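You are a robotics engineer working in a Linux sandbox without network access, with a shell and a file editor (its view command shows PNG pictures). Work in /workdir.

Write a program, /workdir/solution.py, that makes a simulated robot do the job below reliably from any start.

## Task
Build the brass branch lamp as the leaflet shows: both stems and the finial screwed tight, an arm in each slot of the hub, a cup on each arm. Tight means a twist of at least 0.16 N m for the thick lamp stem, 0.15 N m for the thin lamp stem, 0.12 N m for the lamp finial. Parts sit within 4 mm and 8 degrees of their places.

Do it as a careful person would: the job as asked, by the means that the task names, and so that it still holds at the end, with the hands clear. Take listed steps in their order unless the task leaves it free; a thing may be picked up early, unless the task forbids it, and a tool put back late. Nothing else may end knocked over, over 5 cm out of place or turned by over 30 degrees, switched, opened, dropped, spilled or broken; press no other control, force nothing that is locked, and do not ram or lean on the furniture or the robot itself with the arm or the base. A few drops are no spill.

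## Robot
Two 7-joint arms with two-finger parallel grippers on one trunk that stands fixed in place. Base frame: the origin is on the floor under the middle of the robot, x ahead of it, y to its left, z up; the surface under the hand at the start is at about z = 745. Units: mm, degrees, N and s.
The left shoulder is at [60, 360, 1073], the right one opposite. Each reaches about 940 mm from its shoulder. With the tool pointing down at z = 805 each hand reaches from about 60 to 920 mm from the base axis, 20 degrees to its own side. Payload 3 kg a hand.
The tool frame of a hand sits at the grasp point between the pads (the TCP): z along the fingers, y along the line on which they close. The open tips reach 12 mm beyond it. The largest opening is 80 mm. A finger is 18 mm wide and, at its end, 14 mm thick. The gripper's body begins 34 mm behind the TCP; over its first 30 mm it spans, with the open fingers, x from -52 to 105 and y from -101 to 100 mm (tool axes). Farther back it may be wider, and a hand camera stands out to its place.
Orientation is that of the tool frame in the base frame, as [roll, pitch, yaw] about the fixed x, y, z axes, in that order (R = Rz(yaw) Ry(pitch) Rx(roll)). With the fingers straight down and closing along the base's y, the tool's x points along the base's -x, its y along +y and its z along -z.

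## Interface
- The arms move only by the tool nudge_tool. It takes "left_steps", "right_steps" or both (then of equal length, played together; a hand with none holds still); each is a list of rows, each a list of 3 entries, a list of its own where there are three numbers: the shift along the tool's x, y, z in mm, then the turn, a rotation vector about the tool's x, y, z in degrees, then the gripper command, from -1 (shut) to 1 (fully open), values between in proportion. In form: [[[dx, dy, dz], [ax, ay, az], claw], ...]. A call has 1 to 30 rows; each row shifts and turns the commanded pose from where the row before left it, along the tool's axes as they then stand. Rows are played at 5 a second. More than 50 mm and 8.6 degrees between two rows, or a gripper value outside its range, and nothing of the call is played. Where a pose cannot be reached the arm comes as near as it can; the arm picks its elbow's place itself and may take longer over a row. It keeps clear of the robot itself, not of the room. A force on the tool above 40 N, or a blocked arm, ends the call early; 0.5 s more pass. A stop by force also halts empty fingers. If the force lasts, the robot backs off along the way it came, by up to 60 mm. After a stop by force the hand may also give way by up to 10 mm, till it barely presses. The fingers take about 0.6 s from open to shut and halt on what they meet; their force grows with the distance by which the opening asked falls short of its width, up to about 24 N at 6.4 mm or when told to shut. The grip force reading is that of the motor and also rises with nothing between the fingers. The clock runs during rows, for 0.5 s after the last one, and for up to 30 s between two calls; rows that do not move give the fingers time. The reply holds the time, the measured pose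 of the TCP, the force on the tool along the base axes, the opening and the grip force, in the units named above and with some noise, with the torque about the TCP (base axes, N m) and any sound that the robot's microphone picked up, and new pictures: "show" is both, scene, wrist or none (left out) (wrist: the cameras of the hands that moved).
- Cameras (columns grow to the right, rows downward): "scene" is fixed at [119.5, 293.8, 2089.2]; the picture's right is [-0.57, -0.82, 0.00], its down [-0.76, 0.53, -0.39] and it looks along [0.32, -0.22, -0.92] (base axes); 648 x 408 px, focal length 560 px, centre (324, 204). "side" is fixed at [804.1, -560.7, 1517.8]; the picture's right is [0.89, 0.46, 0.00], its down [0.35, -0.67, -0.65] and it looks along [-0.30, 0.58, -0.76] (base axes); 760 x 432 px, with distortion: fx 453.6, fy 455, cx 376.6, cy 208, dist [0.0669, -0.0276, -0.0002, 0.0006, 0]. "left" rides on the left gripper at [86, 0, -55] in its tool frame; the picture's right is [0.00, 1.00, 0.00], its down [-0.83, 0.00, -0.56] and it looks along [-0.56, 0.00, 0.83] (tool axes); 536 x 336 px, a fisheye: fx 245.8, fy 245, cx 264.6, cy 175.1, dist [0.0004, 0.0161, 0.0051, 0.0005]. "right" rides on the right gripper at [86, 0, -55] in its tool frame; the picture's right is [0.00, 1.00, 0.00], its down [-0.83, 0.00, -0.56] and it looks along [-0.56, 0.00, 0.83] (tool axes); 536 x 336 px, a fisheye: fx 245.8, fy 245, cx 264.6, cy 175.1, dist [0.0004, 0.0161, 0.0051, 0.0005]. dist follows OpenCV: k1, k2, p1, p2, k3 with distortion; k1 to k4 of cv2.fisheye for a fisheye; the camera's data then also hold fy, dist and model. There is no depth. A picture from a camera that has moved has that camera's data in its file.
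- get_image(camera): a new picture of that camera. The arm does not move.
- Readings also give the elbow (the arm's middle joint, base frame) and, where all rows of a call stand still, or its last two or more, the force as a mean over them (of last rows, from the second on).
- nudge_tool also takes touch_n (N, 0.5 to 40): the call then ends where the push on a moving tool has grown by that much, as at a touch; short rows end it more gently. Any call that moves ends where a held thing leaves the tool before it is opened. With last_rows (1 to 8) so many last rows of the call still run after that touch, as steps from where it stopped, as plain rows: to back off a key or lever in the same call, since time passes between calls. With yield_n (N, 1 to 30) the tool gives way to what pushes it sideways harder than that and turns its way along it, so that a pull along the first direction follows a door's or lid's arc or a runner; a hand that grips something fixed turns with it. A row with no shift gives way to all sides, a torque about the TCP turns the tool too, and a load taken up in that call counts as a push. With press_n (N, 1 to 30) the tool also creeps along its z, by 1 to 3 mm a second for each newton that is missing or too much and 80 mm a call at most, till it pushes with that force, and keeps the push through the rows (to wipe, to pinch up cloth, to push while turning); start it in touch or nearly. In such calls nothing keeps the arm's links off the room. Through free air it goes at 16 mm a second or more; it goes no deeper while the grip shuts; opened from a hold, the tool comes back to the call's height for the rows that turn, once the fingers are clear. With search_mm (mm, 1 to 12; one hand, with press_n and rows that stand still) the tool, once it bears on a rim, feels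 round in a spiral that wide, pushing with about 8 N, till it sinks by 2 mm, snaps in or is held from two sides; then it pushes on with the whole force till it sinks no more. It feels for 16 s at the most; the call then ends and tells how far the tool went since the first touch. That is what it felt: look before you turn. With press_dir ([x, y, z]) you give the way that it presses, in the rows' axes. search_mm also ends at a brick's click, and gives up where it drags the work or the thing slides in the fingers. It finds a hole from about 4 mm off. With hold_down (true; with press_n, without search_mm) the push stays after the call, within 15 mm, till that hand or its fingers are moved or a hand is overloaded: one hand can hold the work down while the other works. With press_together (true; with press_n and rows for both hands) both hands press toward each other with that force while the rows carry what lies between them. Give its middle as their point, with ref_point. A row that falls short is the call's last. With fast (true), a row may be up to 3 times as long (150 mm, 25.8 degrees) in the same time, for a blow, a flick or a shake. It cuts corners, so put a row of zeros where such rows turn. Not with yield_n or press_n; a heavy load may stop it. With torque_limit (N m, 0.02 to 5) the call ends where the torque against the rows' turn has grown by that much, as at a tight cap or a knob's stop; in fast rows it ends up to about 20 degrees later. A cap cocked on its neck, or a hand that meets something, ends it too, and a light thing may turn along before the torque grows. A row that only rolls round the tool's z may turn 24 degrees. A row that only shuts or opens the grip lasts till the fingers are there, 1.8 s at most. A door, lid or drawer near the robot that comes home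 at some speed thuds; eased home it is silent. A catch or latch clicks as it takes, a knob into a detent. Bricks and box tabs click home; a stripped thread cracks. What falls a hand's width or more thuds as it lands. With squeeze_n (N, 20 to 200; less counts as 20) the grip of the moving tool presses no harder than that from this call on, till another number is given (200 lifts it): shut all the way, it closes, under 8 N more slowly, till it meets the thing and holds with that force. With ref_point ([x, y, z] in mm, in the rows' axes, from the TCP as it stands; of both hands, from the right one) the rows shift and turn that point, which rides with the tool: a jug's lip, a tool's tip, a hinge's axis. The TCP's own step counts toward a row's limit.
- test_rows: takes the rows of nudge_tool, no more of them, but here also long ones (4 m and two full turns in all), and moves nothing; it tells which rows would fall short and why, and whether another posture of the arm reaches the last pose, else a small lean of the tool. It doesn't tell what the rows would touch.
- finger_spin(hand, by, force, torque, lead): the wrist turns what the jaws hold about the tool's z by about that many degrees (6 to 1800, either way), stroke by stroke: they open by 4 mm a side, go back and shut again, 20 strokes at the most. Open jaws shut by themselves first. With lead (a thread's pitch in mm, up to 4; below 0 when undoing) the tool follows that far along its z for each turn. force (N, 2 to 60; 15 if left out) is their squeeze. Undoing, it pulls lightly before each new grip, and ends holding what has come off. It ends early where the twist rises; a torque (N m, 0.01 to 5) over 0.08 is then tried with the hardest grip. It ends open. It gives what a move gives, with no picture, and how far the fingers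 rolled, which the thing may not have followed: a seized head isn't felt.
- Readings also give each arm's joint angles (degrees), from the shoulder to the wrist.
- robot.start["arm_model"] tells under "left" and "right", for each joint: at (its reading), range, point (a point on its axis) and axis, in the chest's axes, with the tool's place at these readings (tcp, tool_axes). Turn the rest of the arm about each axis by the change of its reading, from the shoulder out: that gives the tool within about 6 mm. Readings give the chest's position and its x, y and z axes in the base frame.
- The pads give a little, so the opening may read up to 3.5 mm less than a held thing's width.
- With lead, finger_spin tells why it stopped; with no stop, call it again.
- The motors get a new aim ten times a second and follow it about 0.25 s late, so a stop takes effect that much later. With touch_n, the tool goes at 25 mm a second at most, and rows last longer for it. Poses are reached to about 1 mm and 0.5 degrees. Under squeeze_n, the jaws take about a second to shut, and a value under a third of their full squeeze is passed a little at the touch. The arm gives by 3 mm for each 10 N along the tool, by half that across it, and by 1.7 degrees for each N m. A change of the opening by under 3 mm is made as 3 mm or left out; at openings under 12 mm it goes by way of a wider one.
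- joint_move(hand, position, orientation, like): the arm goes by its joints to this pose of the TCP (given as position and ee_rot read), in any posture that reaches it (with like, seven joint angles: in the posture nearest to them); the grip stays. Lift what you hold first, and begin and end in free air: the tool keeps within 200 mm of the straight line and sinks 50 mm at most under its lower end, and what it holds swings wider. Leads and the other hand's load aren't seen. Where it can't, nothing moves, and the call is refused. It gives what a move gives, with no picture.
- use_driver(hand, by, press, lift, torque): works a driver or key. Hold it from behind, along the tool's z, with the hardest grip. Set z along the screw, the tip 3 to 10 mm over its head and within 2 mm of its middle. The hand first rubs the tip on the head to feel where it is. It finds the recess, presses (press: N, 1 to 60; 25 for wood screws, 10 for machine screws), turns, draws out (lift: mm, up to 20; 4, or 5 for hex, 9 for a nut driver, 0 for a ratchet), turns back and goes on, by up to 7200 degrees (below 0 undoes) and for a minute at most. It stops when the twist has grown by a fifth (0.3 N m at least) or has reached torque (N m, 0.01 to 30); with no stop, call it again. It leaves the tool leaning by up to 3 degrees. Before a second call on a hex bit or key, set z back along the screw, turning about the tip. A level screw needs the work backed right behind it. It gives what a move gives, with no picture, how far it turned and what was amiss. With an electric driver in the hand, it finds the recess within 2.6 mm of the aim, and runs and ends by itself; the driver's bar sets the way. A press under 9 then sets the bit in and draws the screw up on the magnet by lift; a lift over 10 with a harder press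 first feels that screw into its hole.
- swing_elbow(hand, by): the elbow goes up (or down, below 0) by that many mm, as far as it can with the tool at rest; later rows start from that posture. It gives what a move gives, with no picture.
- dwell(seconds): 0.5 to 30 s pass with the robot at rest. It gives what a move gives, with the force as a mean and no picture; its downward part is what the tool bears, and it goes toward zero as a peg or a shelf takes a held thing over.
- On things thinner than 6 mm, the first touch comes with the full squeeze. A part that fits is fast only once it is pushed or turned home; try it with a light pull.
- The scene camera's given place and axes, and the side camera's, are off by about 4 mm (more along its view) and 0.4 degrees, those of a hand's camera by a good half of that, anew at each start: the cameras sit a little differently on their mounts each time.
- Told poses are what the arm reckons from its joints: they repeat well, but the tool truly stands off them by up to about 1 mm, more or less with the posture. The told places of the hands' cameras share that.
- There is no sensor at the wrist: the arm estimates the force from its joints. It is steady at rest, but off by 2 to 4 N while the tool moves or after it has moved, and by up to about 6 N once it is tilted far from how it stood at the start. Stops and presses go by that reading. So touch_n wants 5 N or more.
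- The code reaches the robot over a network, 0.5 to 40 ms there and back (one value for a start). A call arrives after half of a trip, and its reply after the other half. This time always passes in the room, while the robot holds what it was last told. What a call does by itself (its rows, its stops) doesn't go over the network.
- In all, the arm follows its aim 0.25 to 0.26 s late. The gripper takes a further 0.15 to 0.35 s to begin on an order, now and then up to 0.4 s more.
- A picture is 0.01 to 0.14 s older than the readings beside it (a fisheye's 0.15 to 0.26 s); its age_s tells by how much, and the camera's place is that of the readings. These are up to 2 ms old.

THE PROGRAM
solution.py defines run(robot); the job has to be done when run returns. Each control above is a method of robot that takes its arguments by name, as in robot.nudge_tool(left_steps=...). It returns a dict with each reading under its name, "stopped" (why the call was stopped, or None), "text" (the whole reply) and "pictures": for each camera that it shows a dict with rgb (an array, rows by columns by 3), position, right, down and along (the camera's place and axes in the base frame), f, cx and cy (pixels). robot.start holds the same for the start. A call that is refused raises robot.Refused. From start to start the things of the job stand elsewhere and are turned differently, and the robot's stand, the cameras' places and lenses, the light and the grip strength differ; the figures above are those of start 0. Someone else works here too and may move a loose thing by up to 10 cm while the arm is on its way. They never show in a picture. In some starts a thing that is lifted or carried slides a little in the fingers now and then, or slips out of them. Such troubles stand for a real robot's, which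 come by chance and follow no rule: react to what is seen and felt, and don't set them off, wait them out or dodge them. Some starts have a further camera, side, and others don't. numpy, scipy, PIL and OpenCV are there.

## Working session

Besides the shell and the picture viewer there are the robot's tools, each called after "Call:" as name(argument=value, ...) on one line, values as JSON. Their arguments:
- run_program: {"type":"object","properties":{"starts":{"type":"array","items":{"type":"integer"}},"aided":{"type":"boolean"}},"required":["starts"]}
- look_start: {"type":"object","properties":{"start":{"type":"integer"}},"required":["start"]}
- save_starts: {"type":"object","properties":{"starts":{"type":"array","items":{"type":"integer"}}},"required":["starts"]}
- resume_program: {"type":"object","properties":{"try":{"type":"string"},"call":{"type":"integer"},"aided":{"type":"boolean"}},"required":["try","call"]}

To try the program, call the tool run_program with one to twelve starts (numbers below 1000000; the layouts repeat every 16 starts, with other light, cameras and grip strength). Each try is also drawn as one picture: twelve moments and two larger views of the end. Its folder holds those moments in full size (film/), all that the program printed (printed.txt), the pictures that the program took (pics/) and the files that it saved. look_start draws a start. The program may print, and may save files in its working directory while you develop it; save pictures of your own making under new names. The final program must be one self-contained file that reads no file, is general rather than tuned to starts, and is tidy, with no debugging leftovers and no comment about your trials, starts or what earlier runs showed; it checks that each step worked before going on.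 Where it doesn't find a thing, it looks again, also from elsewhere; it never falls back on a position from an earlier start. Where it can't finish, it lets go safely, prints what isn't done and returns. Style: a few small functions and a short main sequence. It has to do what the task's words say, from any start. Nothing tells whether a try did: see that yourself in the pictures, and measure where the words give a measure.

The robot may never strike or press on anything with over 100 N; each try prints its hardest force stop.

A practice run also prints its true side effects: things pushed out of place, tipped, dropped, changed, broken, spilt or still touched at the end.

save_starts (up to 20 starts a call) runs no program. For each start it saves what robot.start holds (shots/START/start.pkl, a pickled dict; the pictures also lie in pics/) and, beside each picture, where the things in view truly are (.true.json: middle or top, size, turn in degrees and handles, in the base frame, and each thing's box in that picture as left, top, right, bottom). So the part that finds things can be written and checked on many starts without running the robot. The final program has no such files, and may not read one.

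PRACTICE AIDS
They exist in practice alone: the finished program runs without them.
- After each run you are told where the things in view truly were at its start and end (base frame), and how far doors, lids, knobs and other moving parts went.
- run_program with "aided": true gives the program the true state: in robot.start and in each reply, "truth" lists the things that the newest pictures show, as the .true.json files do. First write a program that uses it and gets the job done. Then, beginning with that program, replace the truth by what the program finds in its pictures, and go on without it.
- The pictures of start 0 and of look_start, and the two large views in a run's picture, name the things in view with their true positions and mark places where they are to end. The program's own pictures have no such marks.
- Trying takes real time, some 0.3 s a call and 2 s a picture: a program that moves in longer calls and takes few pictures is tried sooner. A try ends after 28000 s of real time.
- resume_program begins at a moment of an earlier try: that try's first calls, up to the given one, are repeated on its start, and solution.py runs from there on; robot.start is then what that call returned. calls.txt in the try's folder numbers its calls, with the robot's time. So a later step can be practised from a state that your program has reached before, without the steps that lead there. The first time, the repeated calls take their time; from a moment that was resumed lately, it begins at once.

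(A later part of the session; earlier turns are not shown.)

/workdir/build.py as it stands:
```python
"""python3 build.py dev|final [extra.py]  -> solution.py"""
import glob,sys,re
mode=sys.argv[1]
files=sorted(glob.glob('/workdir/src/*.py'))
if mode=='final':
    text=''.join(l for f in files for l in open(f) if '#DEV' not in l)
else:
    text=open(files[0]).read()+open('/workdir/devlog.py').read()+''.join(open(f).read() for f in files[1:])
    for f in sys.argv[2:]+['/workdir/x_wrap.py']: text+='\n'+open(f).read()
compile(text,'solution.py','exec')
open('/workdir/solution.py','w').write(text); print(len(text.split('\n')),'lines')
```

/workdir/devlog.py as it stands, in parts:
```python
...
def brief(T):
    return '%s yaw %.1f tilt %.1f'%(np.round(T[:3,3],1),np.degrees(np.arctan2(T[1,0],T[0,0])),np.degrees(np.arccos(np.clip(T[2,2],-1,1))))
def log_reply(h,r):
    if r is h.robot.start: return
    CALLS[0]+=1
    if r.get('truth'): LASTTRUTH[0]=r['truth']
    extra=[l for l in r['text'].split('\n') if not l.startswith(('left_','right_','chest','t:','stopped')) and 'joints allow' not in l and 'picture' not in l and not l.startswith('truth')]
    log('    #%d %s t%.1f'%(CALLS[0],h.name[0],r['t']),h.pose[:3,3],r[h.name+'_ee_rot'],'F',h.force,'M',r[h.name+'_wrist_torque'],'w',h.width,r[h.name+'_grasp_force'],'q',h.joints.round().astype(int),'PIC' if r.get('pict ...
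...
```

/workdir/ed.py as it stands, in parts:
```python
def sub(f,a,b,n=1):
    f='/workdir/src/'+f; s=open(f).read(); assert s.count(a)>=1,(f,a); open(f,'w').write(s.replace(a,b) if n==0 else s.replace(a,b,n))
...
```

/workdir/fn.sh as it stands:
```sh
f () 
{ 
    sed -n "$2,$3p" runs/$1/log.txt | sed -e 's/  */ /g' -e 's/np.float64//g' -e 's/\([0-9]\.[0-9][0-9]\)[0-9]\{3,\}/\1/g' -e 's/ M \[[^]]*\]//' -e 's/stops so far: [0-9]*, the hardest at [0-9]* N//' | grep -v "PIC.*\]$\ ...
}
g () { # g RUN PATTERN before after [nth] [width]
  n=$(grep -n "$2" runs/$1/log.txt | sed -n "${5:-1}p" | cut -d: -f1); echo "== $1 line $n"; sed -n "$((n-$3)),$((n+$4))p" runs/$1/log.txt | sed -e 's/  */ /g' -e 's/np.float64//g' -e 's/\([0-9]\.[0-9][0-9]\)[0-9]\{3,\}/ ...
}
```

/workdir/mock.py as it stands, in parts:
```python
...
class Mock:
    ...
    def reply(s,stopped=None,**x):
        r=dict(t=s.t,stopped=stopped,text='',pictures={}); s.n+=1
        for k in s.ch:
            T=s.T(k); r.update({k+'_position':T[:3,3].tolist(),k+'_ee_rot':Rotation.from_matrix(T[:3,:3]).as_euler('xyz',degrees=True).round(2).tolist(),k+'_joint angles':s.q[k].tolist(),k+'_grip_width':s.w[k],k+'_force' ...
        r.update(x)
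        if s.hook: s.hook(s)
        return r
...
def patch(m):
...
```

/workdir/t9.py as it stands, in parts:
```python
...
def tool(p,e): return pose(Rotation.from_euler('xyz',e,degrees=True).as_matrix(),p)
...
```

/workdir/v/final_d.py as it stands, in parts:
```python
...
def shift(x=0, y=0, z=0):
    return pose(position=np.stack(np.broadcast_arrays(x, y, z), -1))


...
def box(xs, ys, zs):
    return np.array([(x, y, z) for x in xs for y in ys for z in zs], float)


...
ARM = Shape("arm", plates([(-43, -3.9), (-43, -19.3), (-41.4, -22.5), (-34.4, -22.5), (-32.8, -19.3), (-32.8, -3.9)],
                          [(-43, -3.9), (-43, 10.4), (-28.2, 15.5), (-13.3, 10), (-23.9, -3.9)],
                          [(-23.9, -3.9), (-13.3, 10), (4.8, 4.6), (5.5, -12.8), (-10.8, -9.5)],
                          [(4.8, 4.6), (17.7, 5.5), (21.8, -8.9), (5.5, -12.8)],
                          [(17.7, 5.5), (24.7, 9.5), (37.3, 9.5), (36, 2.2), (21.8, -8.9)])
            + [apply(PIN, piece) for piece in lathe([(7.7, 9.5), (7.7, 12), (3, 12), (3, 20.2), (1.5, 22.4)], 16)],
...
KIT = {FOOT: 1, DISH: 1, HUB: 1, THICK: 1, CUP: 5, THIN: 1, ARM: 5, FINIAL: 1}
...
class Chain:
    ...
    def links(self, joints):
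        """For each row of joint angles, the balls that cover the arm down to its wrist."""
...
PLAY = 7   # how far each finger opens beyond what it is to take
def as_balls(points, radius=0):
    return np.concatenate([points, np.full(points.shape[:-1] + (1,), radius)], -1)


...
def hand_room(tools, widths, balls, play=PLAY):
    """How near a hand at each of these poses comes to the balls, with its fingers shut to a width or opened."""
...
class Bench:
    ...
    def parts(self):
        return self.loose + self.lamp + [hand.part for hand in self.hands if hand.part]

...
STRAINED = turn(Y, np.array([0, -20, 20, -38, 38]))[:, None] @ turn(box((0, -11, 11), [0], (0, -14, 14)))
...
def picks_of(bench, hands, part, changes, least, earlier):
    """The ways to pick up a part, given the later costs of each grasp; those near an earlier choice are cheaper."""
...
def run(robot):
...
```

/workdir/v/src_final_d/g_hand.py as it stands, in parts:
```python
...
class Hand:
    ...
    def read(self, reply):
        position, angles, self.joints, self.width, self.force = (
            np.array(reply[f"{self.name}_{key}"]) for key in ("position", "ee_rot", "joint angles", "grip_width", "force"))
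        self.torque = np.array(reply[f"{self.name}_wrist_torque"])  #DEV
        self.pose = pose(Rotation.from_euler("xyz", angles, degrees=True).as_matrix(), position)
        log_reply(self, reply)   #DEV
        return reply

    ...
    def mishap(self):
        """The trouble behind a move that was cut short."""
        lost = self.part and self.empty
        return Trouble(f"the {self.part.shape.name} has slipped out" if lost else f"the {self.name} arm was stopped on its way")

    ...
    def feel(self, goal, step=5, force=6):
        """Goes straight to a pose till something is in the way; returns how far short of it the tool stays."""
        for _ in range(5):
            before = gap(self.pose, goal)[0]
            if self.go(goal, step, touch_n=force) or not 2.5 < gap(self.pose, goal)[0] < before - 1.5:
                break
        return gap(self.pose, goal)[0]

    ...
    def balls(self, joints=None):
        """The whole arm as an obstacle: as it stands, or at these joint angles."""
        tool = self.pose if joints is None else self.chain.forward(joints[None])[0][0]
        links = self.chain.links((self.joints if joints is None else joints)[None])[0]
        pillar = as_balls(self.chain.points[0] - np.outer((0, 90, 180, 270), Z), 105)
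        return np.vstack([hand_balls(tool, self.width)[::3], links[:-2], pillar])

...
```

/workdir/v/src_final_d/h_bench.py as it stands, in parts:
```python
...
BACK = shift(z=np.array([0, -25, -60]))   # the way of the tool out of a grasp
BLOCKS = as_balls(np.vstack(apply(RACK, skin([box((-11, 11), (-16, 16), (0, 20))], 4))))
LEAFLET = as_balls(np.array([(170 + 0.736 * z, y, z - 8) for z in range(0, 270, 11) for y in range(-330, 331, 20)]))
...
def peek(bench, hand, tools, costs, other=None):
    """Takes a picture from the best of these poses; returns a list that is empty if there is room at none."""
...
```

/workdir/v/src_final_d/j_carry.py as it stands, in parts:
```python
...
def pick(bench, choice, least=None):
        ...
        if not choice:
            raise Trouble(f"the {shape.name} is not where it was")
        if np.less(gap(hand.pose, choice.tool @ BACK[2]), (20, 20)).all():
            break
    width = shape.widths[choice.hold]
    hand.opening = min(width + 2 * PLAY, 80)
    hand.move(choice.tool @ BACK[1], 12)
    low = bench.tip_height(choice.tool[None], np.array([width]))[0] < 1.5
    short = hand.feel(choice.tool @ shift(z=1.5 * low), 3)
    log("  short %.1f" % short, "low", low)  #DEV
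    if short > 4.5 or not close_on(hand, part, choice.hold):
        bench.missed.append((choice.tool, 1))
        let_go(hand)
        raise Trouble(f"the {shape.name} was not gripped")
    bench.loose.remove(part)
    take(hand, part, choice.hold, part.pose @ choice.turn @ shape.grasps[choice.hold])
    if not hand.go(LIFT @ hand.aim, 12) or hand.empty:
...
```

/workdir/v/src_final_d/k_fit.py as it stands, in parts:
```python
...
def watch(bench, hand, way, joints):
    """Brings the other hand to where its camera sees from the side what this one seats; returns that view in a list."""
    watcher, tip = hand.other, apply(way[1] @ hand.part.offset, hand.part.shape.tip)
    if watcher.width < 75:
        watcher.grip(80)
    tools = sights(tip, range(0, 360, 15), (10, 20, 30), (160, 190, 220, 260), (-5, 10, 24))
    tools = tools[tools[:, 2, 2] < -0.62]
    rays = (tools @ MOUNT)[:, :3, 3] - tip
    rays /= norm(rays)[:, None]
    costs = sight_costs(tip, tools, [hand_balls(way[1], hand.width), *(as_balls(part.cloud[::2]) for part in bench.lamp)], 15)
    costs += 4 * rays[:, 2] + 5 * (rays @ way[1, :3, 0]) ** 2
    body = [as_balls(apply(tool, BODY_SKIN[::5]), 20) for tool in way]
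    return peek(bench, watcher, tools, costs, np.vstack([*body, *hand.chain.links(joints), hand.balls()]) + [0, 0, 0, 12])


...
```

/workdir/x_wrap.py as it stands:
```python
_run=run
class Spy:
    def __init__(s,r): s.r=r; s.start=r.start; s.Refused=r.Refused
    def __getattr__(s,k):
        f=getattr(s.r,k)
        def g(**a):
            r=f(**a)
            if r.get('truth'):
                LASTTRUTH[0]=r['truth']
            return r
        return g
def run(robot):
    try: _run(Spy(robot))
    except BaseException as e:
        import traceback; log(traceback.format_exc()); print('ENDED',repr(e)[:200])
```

View /workdir/v/blocks.png

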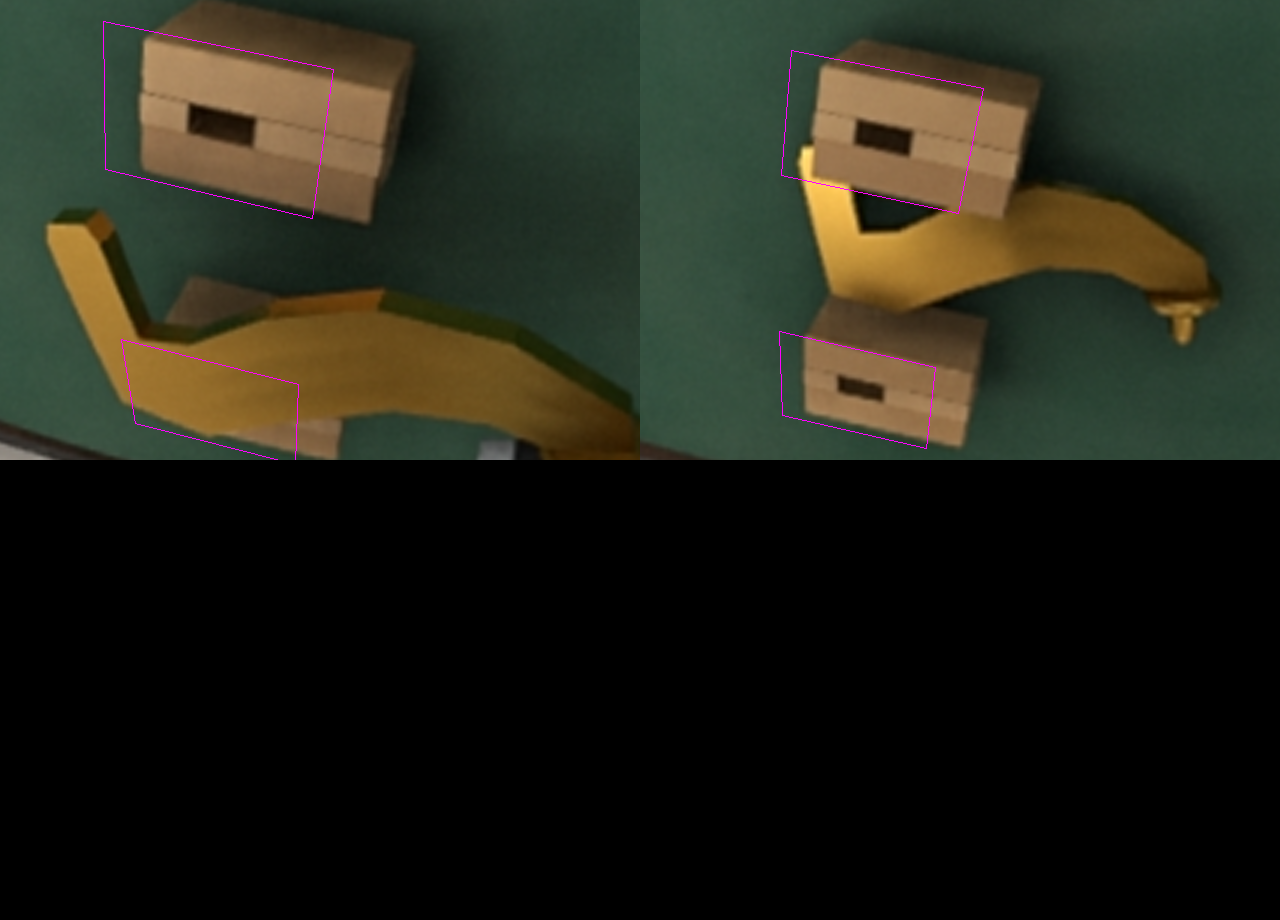

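```bash
cd /workdir && cat > /tmp/e4.py <<'EOF'
from ed import *
sub('h_bench.py','box((-11, 11), (-16, 16), (0, 20))','box((-11, 11), (-11, 25), (0, 20))')
sub('k_fit.py','''    return peek(bench, watcher, tools, costs, np.vstack([*body, *hand.chain.links(joints), hand.balls()]) + [0, 0, 0, 12])
''','''    balls = np.vstack([*body, *hand.chain.links(joints), hand.balls()])
    try:
        return peek(bench, watcher, tools, costs, balls + [0, 0, 0, 12])
    except Trouble as trouble:   # in some postures the robot keeps its arms farther apart
        print("Setback:", trouble)
        log("  watch again")  #DEV
        return peek(bench, watcher, tools, costs, balls + [0, 0, 0, 45])
''')
sub('j_carry.py','short = hand.feel(choice.tool @ shift(z=1.5 * low), 3)','short = hand.feel(choice.tool @ shift(z=1.5 * low), 1.5 if low else 3)')
sub('g_hand.py','''        log_reply(self, reply)   #DEV
''','''        self.slipped = "left the tool" in (reply.get("stopped") or "")
        log_reply(self, reply)   #DEV
''')
sub('g_hand.py','lost = self.part and self.empty','lost = self.part and (self.slipped or self.empty)')
EOF
PYTHONPATH=. python3 /tmp/e4.py; time timeout 575 bash allexpo.sh; grep -c "penned" v/m1.log v/m2.log; grep "TROUBLE\|watch again" v/m1.log v/m2.log | cut -c1-200; grep -h "^pick arm" v/m1.log v/m2.log | awk '{print $5}' | sort -n | uniq -c | tr '\n' ';'; grep -h "^pick arm\|strained" v/m2.log | tail -8
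```

```text
 sim 1277 cpu 39 rss 173 {}
 sim 1335 cpu 44 rss 173 {}
 sim 1310 cpu 41 rss 178 {}
 sim 1331 cpu 44 rss 181 {}
 sim 1319 cpu 48 rss 184 {}
 sim 1273 cpu 43 rss 187 {}
 sim 1264 cpu 39 rss 191 {}
 sim 1414 cpu 45 rss 195 {(460, 'l', 'arm'): -1.4}
 sim 1315 cpu 46 rss 167 {}
 sim 1321 cpu 44 rss 173 {}
 sim 1240 cpu 39 rss 177 {}
 sim 1344 cpu 44 rss 182 {}
 sim 1284 cpu 43 rss 186 {}
 sim 1288 cpu 49 rss 189 {}
 sim 1317 cpu 45 rss 192 {}
 sim 1341 cpu 45 rss 195 {}
v/o1.txt:8
v/o2.txt:8
hand_over  t/run   208 edge< 0:   0.0 30:   1.2 60:  10.1 90:  14.4 120:  35.8  mean h 207  risk 28.37
pick       t/run    42 edge< 0:   0.2 30:   7.1 60:  12.2 90:  16.0 120:  22.4  mean h 27  risk 3.06
present    t/run   145 edge< 0:   0.0 30:   0.2 60:   2.2 90:   6.4 120:  16.2  mean h 202  risk 16.16
put_down   t/run     4 edge< 0:   0.0 30:   0.0 60:   0.5 90:   0.8 120:   1.7  mean h 44  risk 0.10
seat       t/run   117 edge< 0:   0.0 30:   0.0 60:   2.6 90:   6.5 120:  17.2  mean h 162  risk 11.21
all        t/run   515 edge< 0:   0.2 30:   8.4 60:  27.6 90:  44.2 120:  93.4  mean h 179  risk 58.91
[68, 65, 57, 57, 61, 48, 56, 74, 58, 66, 43, 64, 52, 50, 60, 64]
v/m1.log:1
v/m2.log:1
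      6 0;      2 1;     15 6;      4 7;      1 9;      6 12;      1 13;      5 18;      1 19;      1 20;      1 21;      9 22;      3 23;      2 31;      1 39;      1 42;     17 43;      3 50;      1 51;pick arm right hold 9 cost 28.5 [420.3 216.2 767. ] yaw 97.4 tilt 13.9
pick arm right hold 43 cost 37.7 [519.2 279.4 758.6] yaw 8.8 tilt 90.1
pick arm left hold 7 cost 37.9 [671.1 276.1 775.9] yaw -89.9 tilt 1.7
pick arm right hold 0 cost 18.6 [556.6 226.1 776.5] yaw -89.9 tilt 1.9
pick arm left hold 6 cost 33.5 [611.8 225.9 776. ] yaw -90.0 tilt 1.8
pick arm right hold 31 cost 39.2 [479.8 162.1 758.5] yaw 134.4 tilt 90.0
pick arm left hold 43 cost 35.7 [469.7 114.9 756.4] yaw -26.8 tilt 95.5
pick arm left hold 51 cost 45.1 [688.5 290.4 758.3] yaw 107.3 tilt 90.1
real	5m54.980s
user	11m29.947s
sys	0m2.602s
```

```bash
cd /workdir && n=$(grep -n "#460 l" v/m1.log | tail -1 | cut -d: -f1); sed -n "$((n-14)),$((n+5))p" v/m1.log | sed -e 's/  */ /g' -e 's/ M \[[^]]*\]//' | cut -c1-170; . ./fn.sh; f 044_start167 1022 1040 170; f 038_start119 966 982 170; grep -n "hits" mock.py | head
```

```text
 #454 r t1013.2 [610.14 -8.11 926.15] [-180.0, 26.0, -112.0] F [0 0 0] w 18.20126854235432 0 q [ 32 22 0 117 39 24 -69] 
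CHECKPOINT call 454 lamp 10 YAWS []
fetch arm [587.5 83.1 870.6] yaw 176.0 tilt 0.0 direct [array([5.68, 5.54, 4.51, 5.2 , inf]), array([4.15, 3.48, 3.04, 3.22, 4.72])]
 strained 59
pick arm left hold 19 cost 33.6 [813.5 265.7 758.3] yaw 116.6 tilt 90.0
 travel vias 0 of 49 checked 1 cost 114
 #455 r t1015.7 [ 487.1 -420.3 1070.54] [180.0, 0.0, -119.16] F [0 0 0] w 18.20126854235432 0 q [ -8 -20 0 140 0 60 -69] 
 travel vias 1 of 45 checked 15 cost 234
 #456 l t1017.3 [ 605.25 172.99 1059.75] [-180.0, 51.01, 135.0] F [0 0 0] w 80.0 0 q [ 21 -4 0 135 87 19 -103] 
 #457 l t1021.0 [811.9 222.08 825.5 ] [-180.0, -0.01, -167.39] F [0 0 0] w 80.0 0 q [10 57 0 66 0 57 23] 
 see support 0.90 moved (np.float64(0.0), np.float64(2.530412874980009e-15))
 arm [813.5 265.7 758.3] yaw 116.6 tilt 90.0
 strained 59
 #459 l t1022.4 [811.9 222.07 790.5 ] [-179.99, -0.01, -167.4] F [0 0 0] w 23.5 0 q [10 61 0 65 0 54 23] 
 #460 l t1026.5 [811.89 222.07 764. ] [-179.99, -0.01, -167.4] F [0 0 0] w 23.5 0 q [10 64 0 63 0 53 23] 
 short 0.0 low True
 #461 l t1027.8 [811.89 222.07 764. ] [-179.99, -0.01, -167.4] F [0 0 0] w 10.214157531896227 0 q [10 64 0 63 0 53 23] 
 width 10.214157531896227 nominal 9.5
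 #462 l t1028.9 [811.89 222.07 799. ] [-179.99, -0.01, -167.4] F [0 0 0] w 10.214157531896227 0 q [10 60 0 65 0 55 23] 
 hold arm support 0.90 50 change [0.07 0.58 0. ] [ 3.94 -0.02 -0.02]
fetch arm [590.1 93.8 870.2] yaw 168.0 tilt 0.0 direct [array([6.4, 5.7, 5.8, 5.8, inf]), array([4. , 3.3, 2.9, 3.5, 3.9])]
 strained 55
pick arm left hold 19 cost 33.5 [814.3 265.9 758.2] yaw 116.5 tilt 90.0
 #521 r t1178.0 [ 486.9 -420.6 1071. ] [179.9, 0.1, -132.9] F [ 0.8 0.2 -0.3] w 18.0 0.1 q [ -7 -20 -1 140 0 60 -55] 
 #522 l t1179.7 [ 604.7 177. 1058.9] [179.9, 50.5, 135.0] F [-2.3 0.2 -0.2] w 79.5 0.2 q [ 16 -4 4 135 86 19 -102] 
 #523 l t1183.3 [812.4 222. 824.9] [-179.9, 0.0, -167.5] F [0.4 0.9 0.1] w 79.5 0.0 q [10 57 0 66 0 57 23] 
 see support 0.88 moved ((0.64), (1.09))
 arm [813.8 265.8 758.6] yaw 117.5 tilt 90.1
 strained 60
 #525 l t1185.7 [813.1 222.7 790.8] [179.9, -0.2, -166.7] F [ 0.3 -0.2 -0.2] w 23.4 0.2 q [10 61 0 64 0 55 24] 
 #526 l t1188.0 [813.4 222.8 771.2] [179.9, -0.2, -166.7] F [ 0.3 -0.4 0.4] w 23.4 0.1 q [10 64 0 62 0 54 24] stopped in row 9 (left hand): the force on the tool changed 
 #527 l t1189.1 [813.7 222.4 771. ] [179.7, 0.0, -166.5] F [ 0.1 -0.6 0. ] w 23.4 0.0 q [11 64 0 62 0 54 24] stopped in row 3 (left hand): the force on the tool changed b
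 short 7.0 low True
 #528 l t1190.2 [812.6 222.7 831.1] [179.8, 0.0, -166.5] F [-0.8 0. 0.1] w 23.4 0.0 q [11 57 0 66 0 57 24] 
TROUBLE the arm was not gripped
 #529 l t1191.2 [812.8 222.7 831.2] [179.8, 0.0, -166.5] F [-0.8 0. 1.1] w 23.4 0.1 q [11 57 0 66 0 57 24] 
fetch arm [591.3 92.4 870.2] yaw 167.8 tilt 0.0 direct [array([6.3, 5.6, 5.8, 5.8, inf]), array([4.2, 3.5, 3.2, 3.7, 4.1])]
 strained 58
pick arm left hold 19 cost 33.9 [813.4 266.3 758.2] yaw 116.3 tilt 90.0
 #469 r t1085.1 [ 486.6 -420.5 1070.8] [-180.0, 0.2, -142.7] F [0. 1.5 0.7] w 17.7 0.0 q [ -7 -20 -1 140 0 60 -45] 
 #470 l t1086.8 [ 605.9 173.8 1059.5] [-180.0, 51.0, 134.9] F [-0.9 2.1 -1.1] w 79.9 0.1 q [ 17 -4 3 135 87 19 -103] 
 #471 l t1090.5 [811.4 222.8 825.6] [-179.8, 0.1, -167.7] F [-0.7 -0.2 0.3] w 79.9 0.1 q [10 57 0 67 0 56 22] 
 see support 0.92 moved ((0.52), (1.28))
 arm [813.9 266.2 758.5] yaw 117.5 tilt 90.1
 strained 60
 #473 l t1092.9 [812.4 222.4 790.6] [180.0, -0.3, -166.5] F [ 0.2 -0.5 -0.1] w 23.5 0.0 q [10 61 0 64 0 55 24] 
 #474 l t1095.1 [812.8 222.4 771.7] [180.0, -0.3, -166.5] F [0.1 1.8 0.9] w 23.5 0.0 q [10 64 0 62 0 54 24] stopped in row 8 (left hand): the force on the tool changed by
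 #475 l t1096.2 [813.5 222.4 771.4] [179.9, -0.1, -166.4] F [0.8 0.8 0.5] w 23.5 0.1 q [10 64 0 62 0 54 24] stopped in row 3 (left hand): the force on the tool changed by
 short 7.4 low True
 #476 l t1097.3 [812.9 222.4 830.9] [180.0, -0.2, -166.4] F [ 0. -0.4 0. ] w 23.5 0.0 q [10 57 0 66 0 58 24] 
34:        s.aim={k:s.T(k) for k in s.ch}; s.w={k:80. for k in s.ch}; s.t=0; s.hits=[]; s.n=0; s.pics=0; s.hook=None
67:                if r<-0.8 and not(n=='dish' and r>-1.5): s.hits.append((s.n+1,k[0],n,round(float(r),1)))
69:        if z<TABLE-2: s.hits.append((s.n+1,k[0],'floor',round(z-BOARD,1)))
94:        if g[0]>2 or g[1]>2: s.hits.append((s.n+1,k[0],'short',np.round(g,1)))
131:        hits={}
132:        for h in m.hits: hits[h[:3]]=h[3] if h[2]=='short' else min(hits.get(h[:3],0),h[3])
133:        print('   sim %.0f s, calls %d, pics %d, real %.0f s'%(m.t,m.n,m.pics,time.time()-t),hits)
```

```bash
cd /workdir && cat > t34.py <<'EOF'
import mock,dev
from mock import *
for s in list(KIT)[1:]:
    print(s.name,hand_room(s.grasps,np.minimum(s.widths+2*PLAY,80),as_balls(s.cloud),0).round(1))
_bp=dev.best_pick
def bp(bench,hands,parts,changes,least=None,earlier=None):
    if changes is STRAINED and not earlier and parts and parts[0].shape is ARM:
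        picks=sorted((p for part in parts for p in picks_of(bench,hands,part,changes,least,earlier)),key=lambda p:p.cost)
        for p in picks[:24]:
            print(round(p.cost,1),p.hand.name,p.hold,brief(p.tool),hand_room(p.tool[None],p.part.shape.widths[p.hold]+14,as_balls(p.part.cloud),0).round(1))
        raise SystemExit
    return _bp(bench,hands,parts,changes,least,earlier)
dev.best_pick=bp
m=Mock(7); patch(m); dev.run(m)
EOF
python3 t34.py; . ./fn.sh; n=$(grep -n "^pick arm" runs/044_start167/log.txt | tail -1 | cut -d: -f1); f 044_start167 $n $((n+19)) 150
```

```text
dish [-0.8  4.8  4.8]
hub [7.2 7.2 7.2]
thick stem [5.3 7.  7.  3.6]
cup [7.1 4.5 2.3 6.2 6.2]
thin stem [5.8 7.1 7.1 7.1]
arm [ 5.6  5.3  4.1  3.   1.5  7.   7.   6.8  6.8  7.   7.   7.   7.   7.   7.   7.   2.4  2.4  2.4  2.4  0.6  0.6  0.6  0.6  3.1  3.1  3.1  3.1  5.4  5.4  5.4  5.4  4.6
  4.6  4.4  4.4  5.5  5.5  5.5  5.5  4.1  4.1  4.1  4.1 -5.4 -5.4 -5.4 -5.4  2.3  2.3  2.3  2.3]
finial [7.1 5.4 4.9 4. ]
33.6 left 19 [811.9 222.1 765.5] yaw -167.4 tilt 180.0 [-1.7]
34.2 left 19 [811.9 222.1 766.5] yaw -167.4 tilt 177.9 [-1.6]
34.7 left 23 [811.9 222.1 767.5] yaw -168.4 tilt 172.0 [-0.9]
34.9 left 19 [811.9 222.1 767.6] yaw -167.4 tilt 175.8 [-0.7]
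35.9 left 23 [811.9 222.1 766.7] yaw -167.7 tilt 171.7 [-0.6]
45.2 left 43 [805.7 274.6 770.8] yaw 122.4 tilt 162.3 [3.3]
48.1 left 51 [819.1 303.7 766.6] yaw -167.4 tilt 180.0 [0.6]
48.3 left 51 [819.1 303.7 766.6] yaw -167.4 tilt 177.9 [0.3]
48.3 left 42 [805.7 274.6 770.8] yaw -57.6 tilt 162.3 [3.3]
48.6 left 51 [819.1 303.7 768.6] yaw -167.4 tilt 173.1 [1.4]
49.0 left 51 [819.1 303.7 769.4] yaw -153.4 tilt 171.1 [1.]
49.1 left 51 [819.1 303.7 767.5] yaw -167.4 tilt 175.8 [0.]
49.2 left 51 [819.1 303.7 769.5] yaw -167.3 tilt 171.1 [1.5]
49.4 left 51 [819.1 303.7 770.2] yaw -153.4 tilt 169.0 [1.]
49.8 left 51 [819.1 303.7 768.5] yaw -153.4 tilt 173.2 [1.1]
49.9 left 51 [819.1 303.7 770.4] yaw -167.3 tilt 169.0 [1.9]
50.0 left 51 [819.1 303.7 767.9] yaw -153.4 tilt 160.0 [2.7]
50.0 left 27 [811.9 222.1 766.8] yaw -165.5 tilt 175.1 [-0.1]
50.2 left 51 [819.1 303.7 768.8] yaw -154.1 tilt 159.9 [2.9]
50.5 left 51 [819.1 303.7 769.7] yaw -154.9 tilt 159.6 [2.7]
50.6 left 27 [811.9 222.1 766.7] yaw -166.3 tilt 174.6 [-0.4]
50.7 left 42 [805.7 274.6 768.8] yaw -55.1 tilt 146.1 [2.9]
51.4 left 50 [819.1 303.7 769.7] yaw 25.1 tilt 159.6 [2.7]
51.5 left 50 [819.1 303.7 768.8] yaw 25.9 tilt 159.9 [2.9]
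pick arm left hold 51 cost 41.2 [813.9 265.8 758.1] yaw 117.0 tilt 90.0
 #557 r t1230.9 [ 486.5 -420.1 1070.8] [-179.9, 0.2, -154.9] F [-1. -0.6 1.1] w 18.0 0.0 q [ -7 -20 -1 140 0 60 -33] 
 #558 l t1234.5 [819.1 303.8 826.8] [-179.9, -0.1, -167.1] F [-0.1 0.5 -0.2] w 23.4 0.2 q [ 4 56 0 68 0 56 17] 
 see support 0.91 moved ((0.37), (0.40))
 arm [814. 266.2 758.3] yaw 117.3 tilt 90.1
 strained 55
 #560 l t1236.4 [818.9 304.7 792.4] [-179.9, 0.0, -166.6] F [-0.1 -0.3 -0.5] w 20.4 0.1 q [ 4 60 0 66 0 54 17] 
 #561 l t1238.7 [819.1 304.6 765.4] [180.0, -0.1, -166.6] F [-0.2 0.1 1.1] w 20.4 0.1 q [ 4 63 0 65 0 52 17] 
 short 0.6 low True
 #562 l t1239.8 [819. 304.6 765.3] [180.0, -0.1, -166.7] F [ 0. -0.2 0.8] w 4.5 44.2 q [ 4 63 0 65 0 52 17] 
 width 4.5 nominal 6.0
 #563 l t1240.9 [819.3 305. 800. ] [180.0, -0.1, -166.6] F [ 0.5 0.7 -1.4] w 4.5 42.6 q [ 4 59 0 67 0 54 17] 
 hold arm support 0.94 260 change [ 2.3 0.2 -0.3] [-0. 1.1 1.3]
 arm [805.2 268.8 793.2] yaw 103.4 tilt 90.6
handover left to hold 20 cost 31.0 [ 670.7 -70. 1070. ] yaw 0.0 tilt 0.0
```

```bash
cd /workdir && python3 build.py final && python3 lint.py; cp solution.py v/final_e.py; rm -rf v/src_final_e; cp -r src v/src_final_e; grep -n "DEV\|log(\|tru(\|checkpoint\|open(" solution.py; diff v/final_d.py solution.py
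```

```text
1808 lines
long fn travel 35
long fn fetch 29
0 triple blanks
692a693
>         self.slipped = "left the tool" in (reply.get("stopped") or "")
714c715
<         lost = self.part and self.empty
---
>         lost = self.part and (self.slipped or self.empty)
794c795
< BLOCKS = as_balls(np.vstack(apply(RACK, skin([box((-11, 11), (-16, 16), (0, 20))], 4))))
---
> BLOCKS = as_balls(np.vstack(apply(RACK, skin([box((-11, 11), (-11, 25), (0, 20))], 4))))
1231c1232
<     short = hand.feel(choice.tool @ shift(z=1.5 * low), 3)
---
>     short = hand.feel(choice.tool @ shift(z=1.5 * low), 1.5 if low else 3)
1481c1482,1487
<     return peek(bench, watcher, tools, costs, np.vstack([*body, *hand.chain.links(joints), hand.balls()]) + [0, 0, 0, 12])
---
>     balls = np.vstack([*body, *hand.chain.links(joints), hand.balls()])
>     try:
>         return peek(bench, watcher, tools, costs, balls + [0, 0, 0, 12])
>     except Trouble as trouble:   # in some postures the robot keeps its arms farther apart
>         print("Setback:", trouble)
>         return peek(bench, watcher, tools, costs, balls + [0, 0, 0, 45])
```

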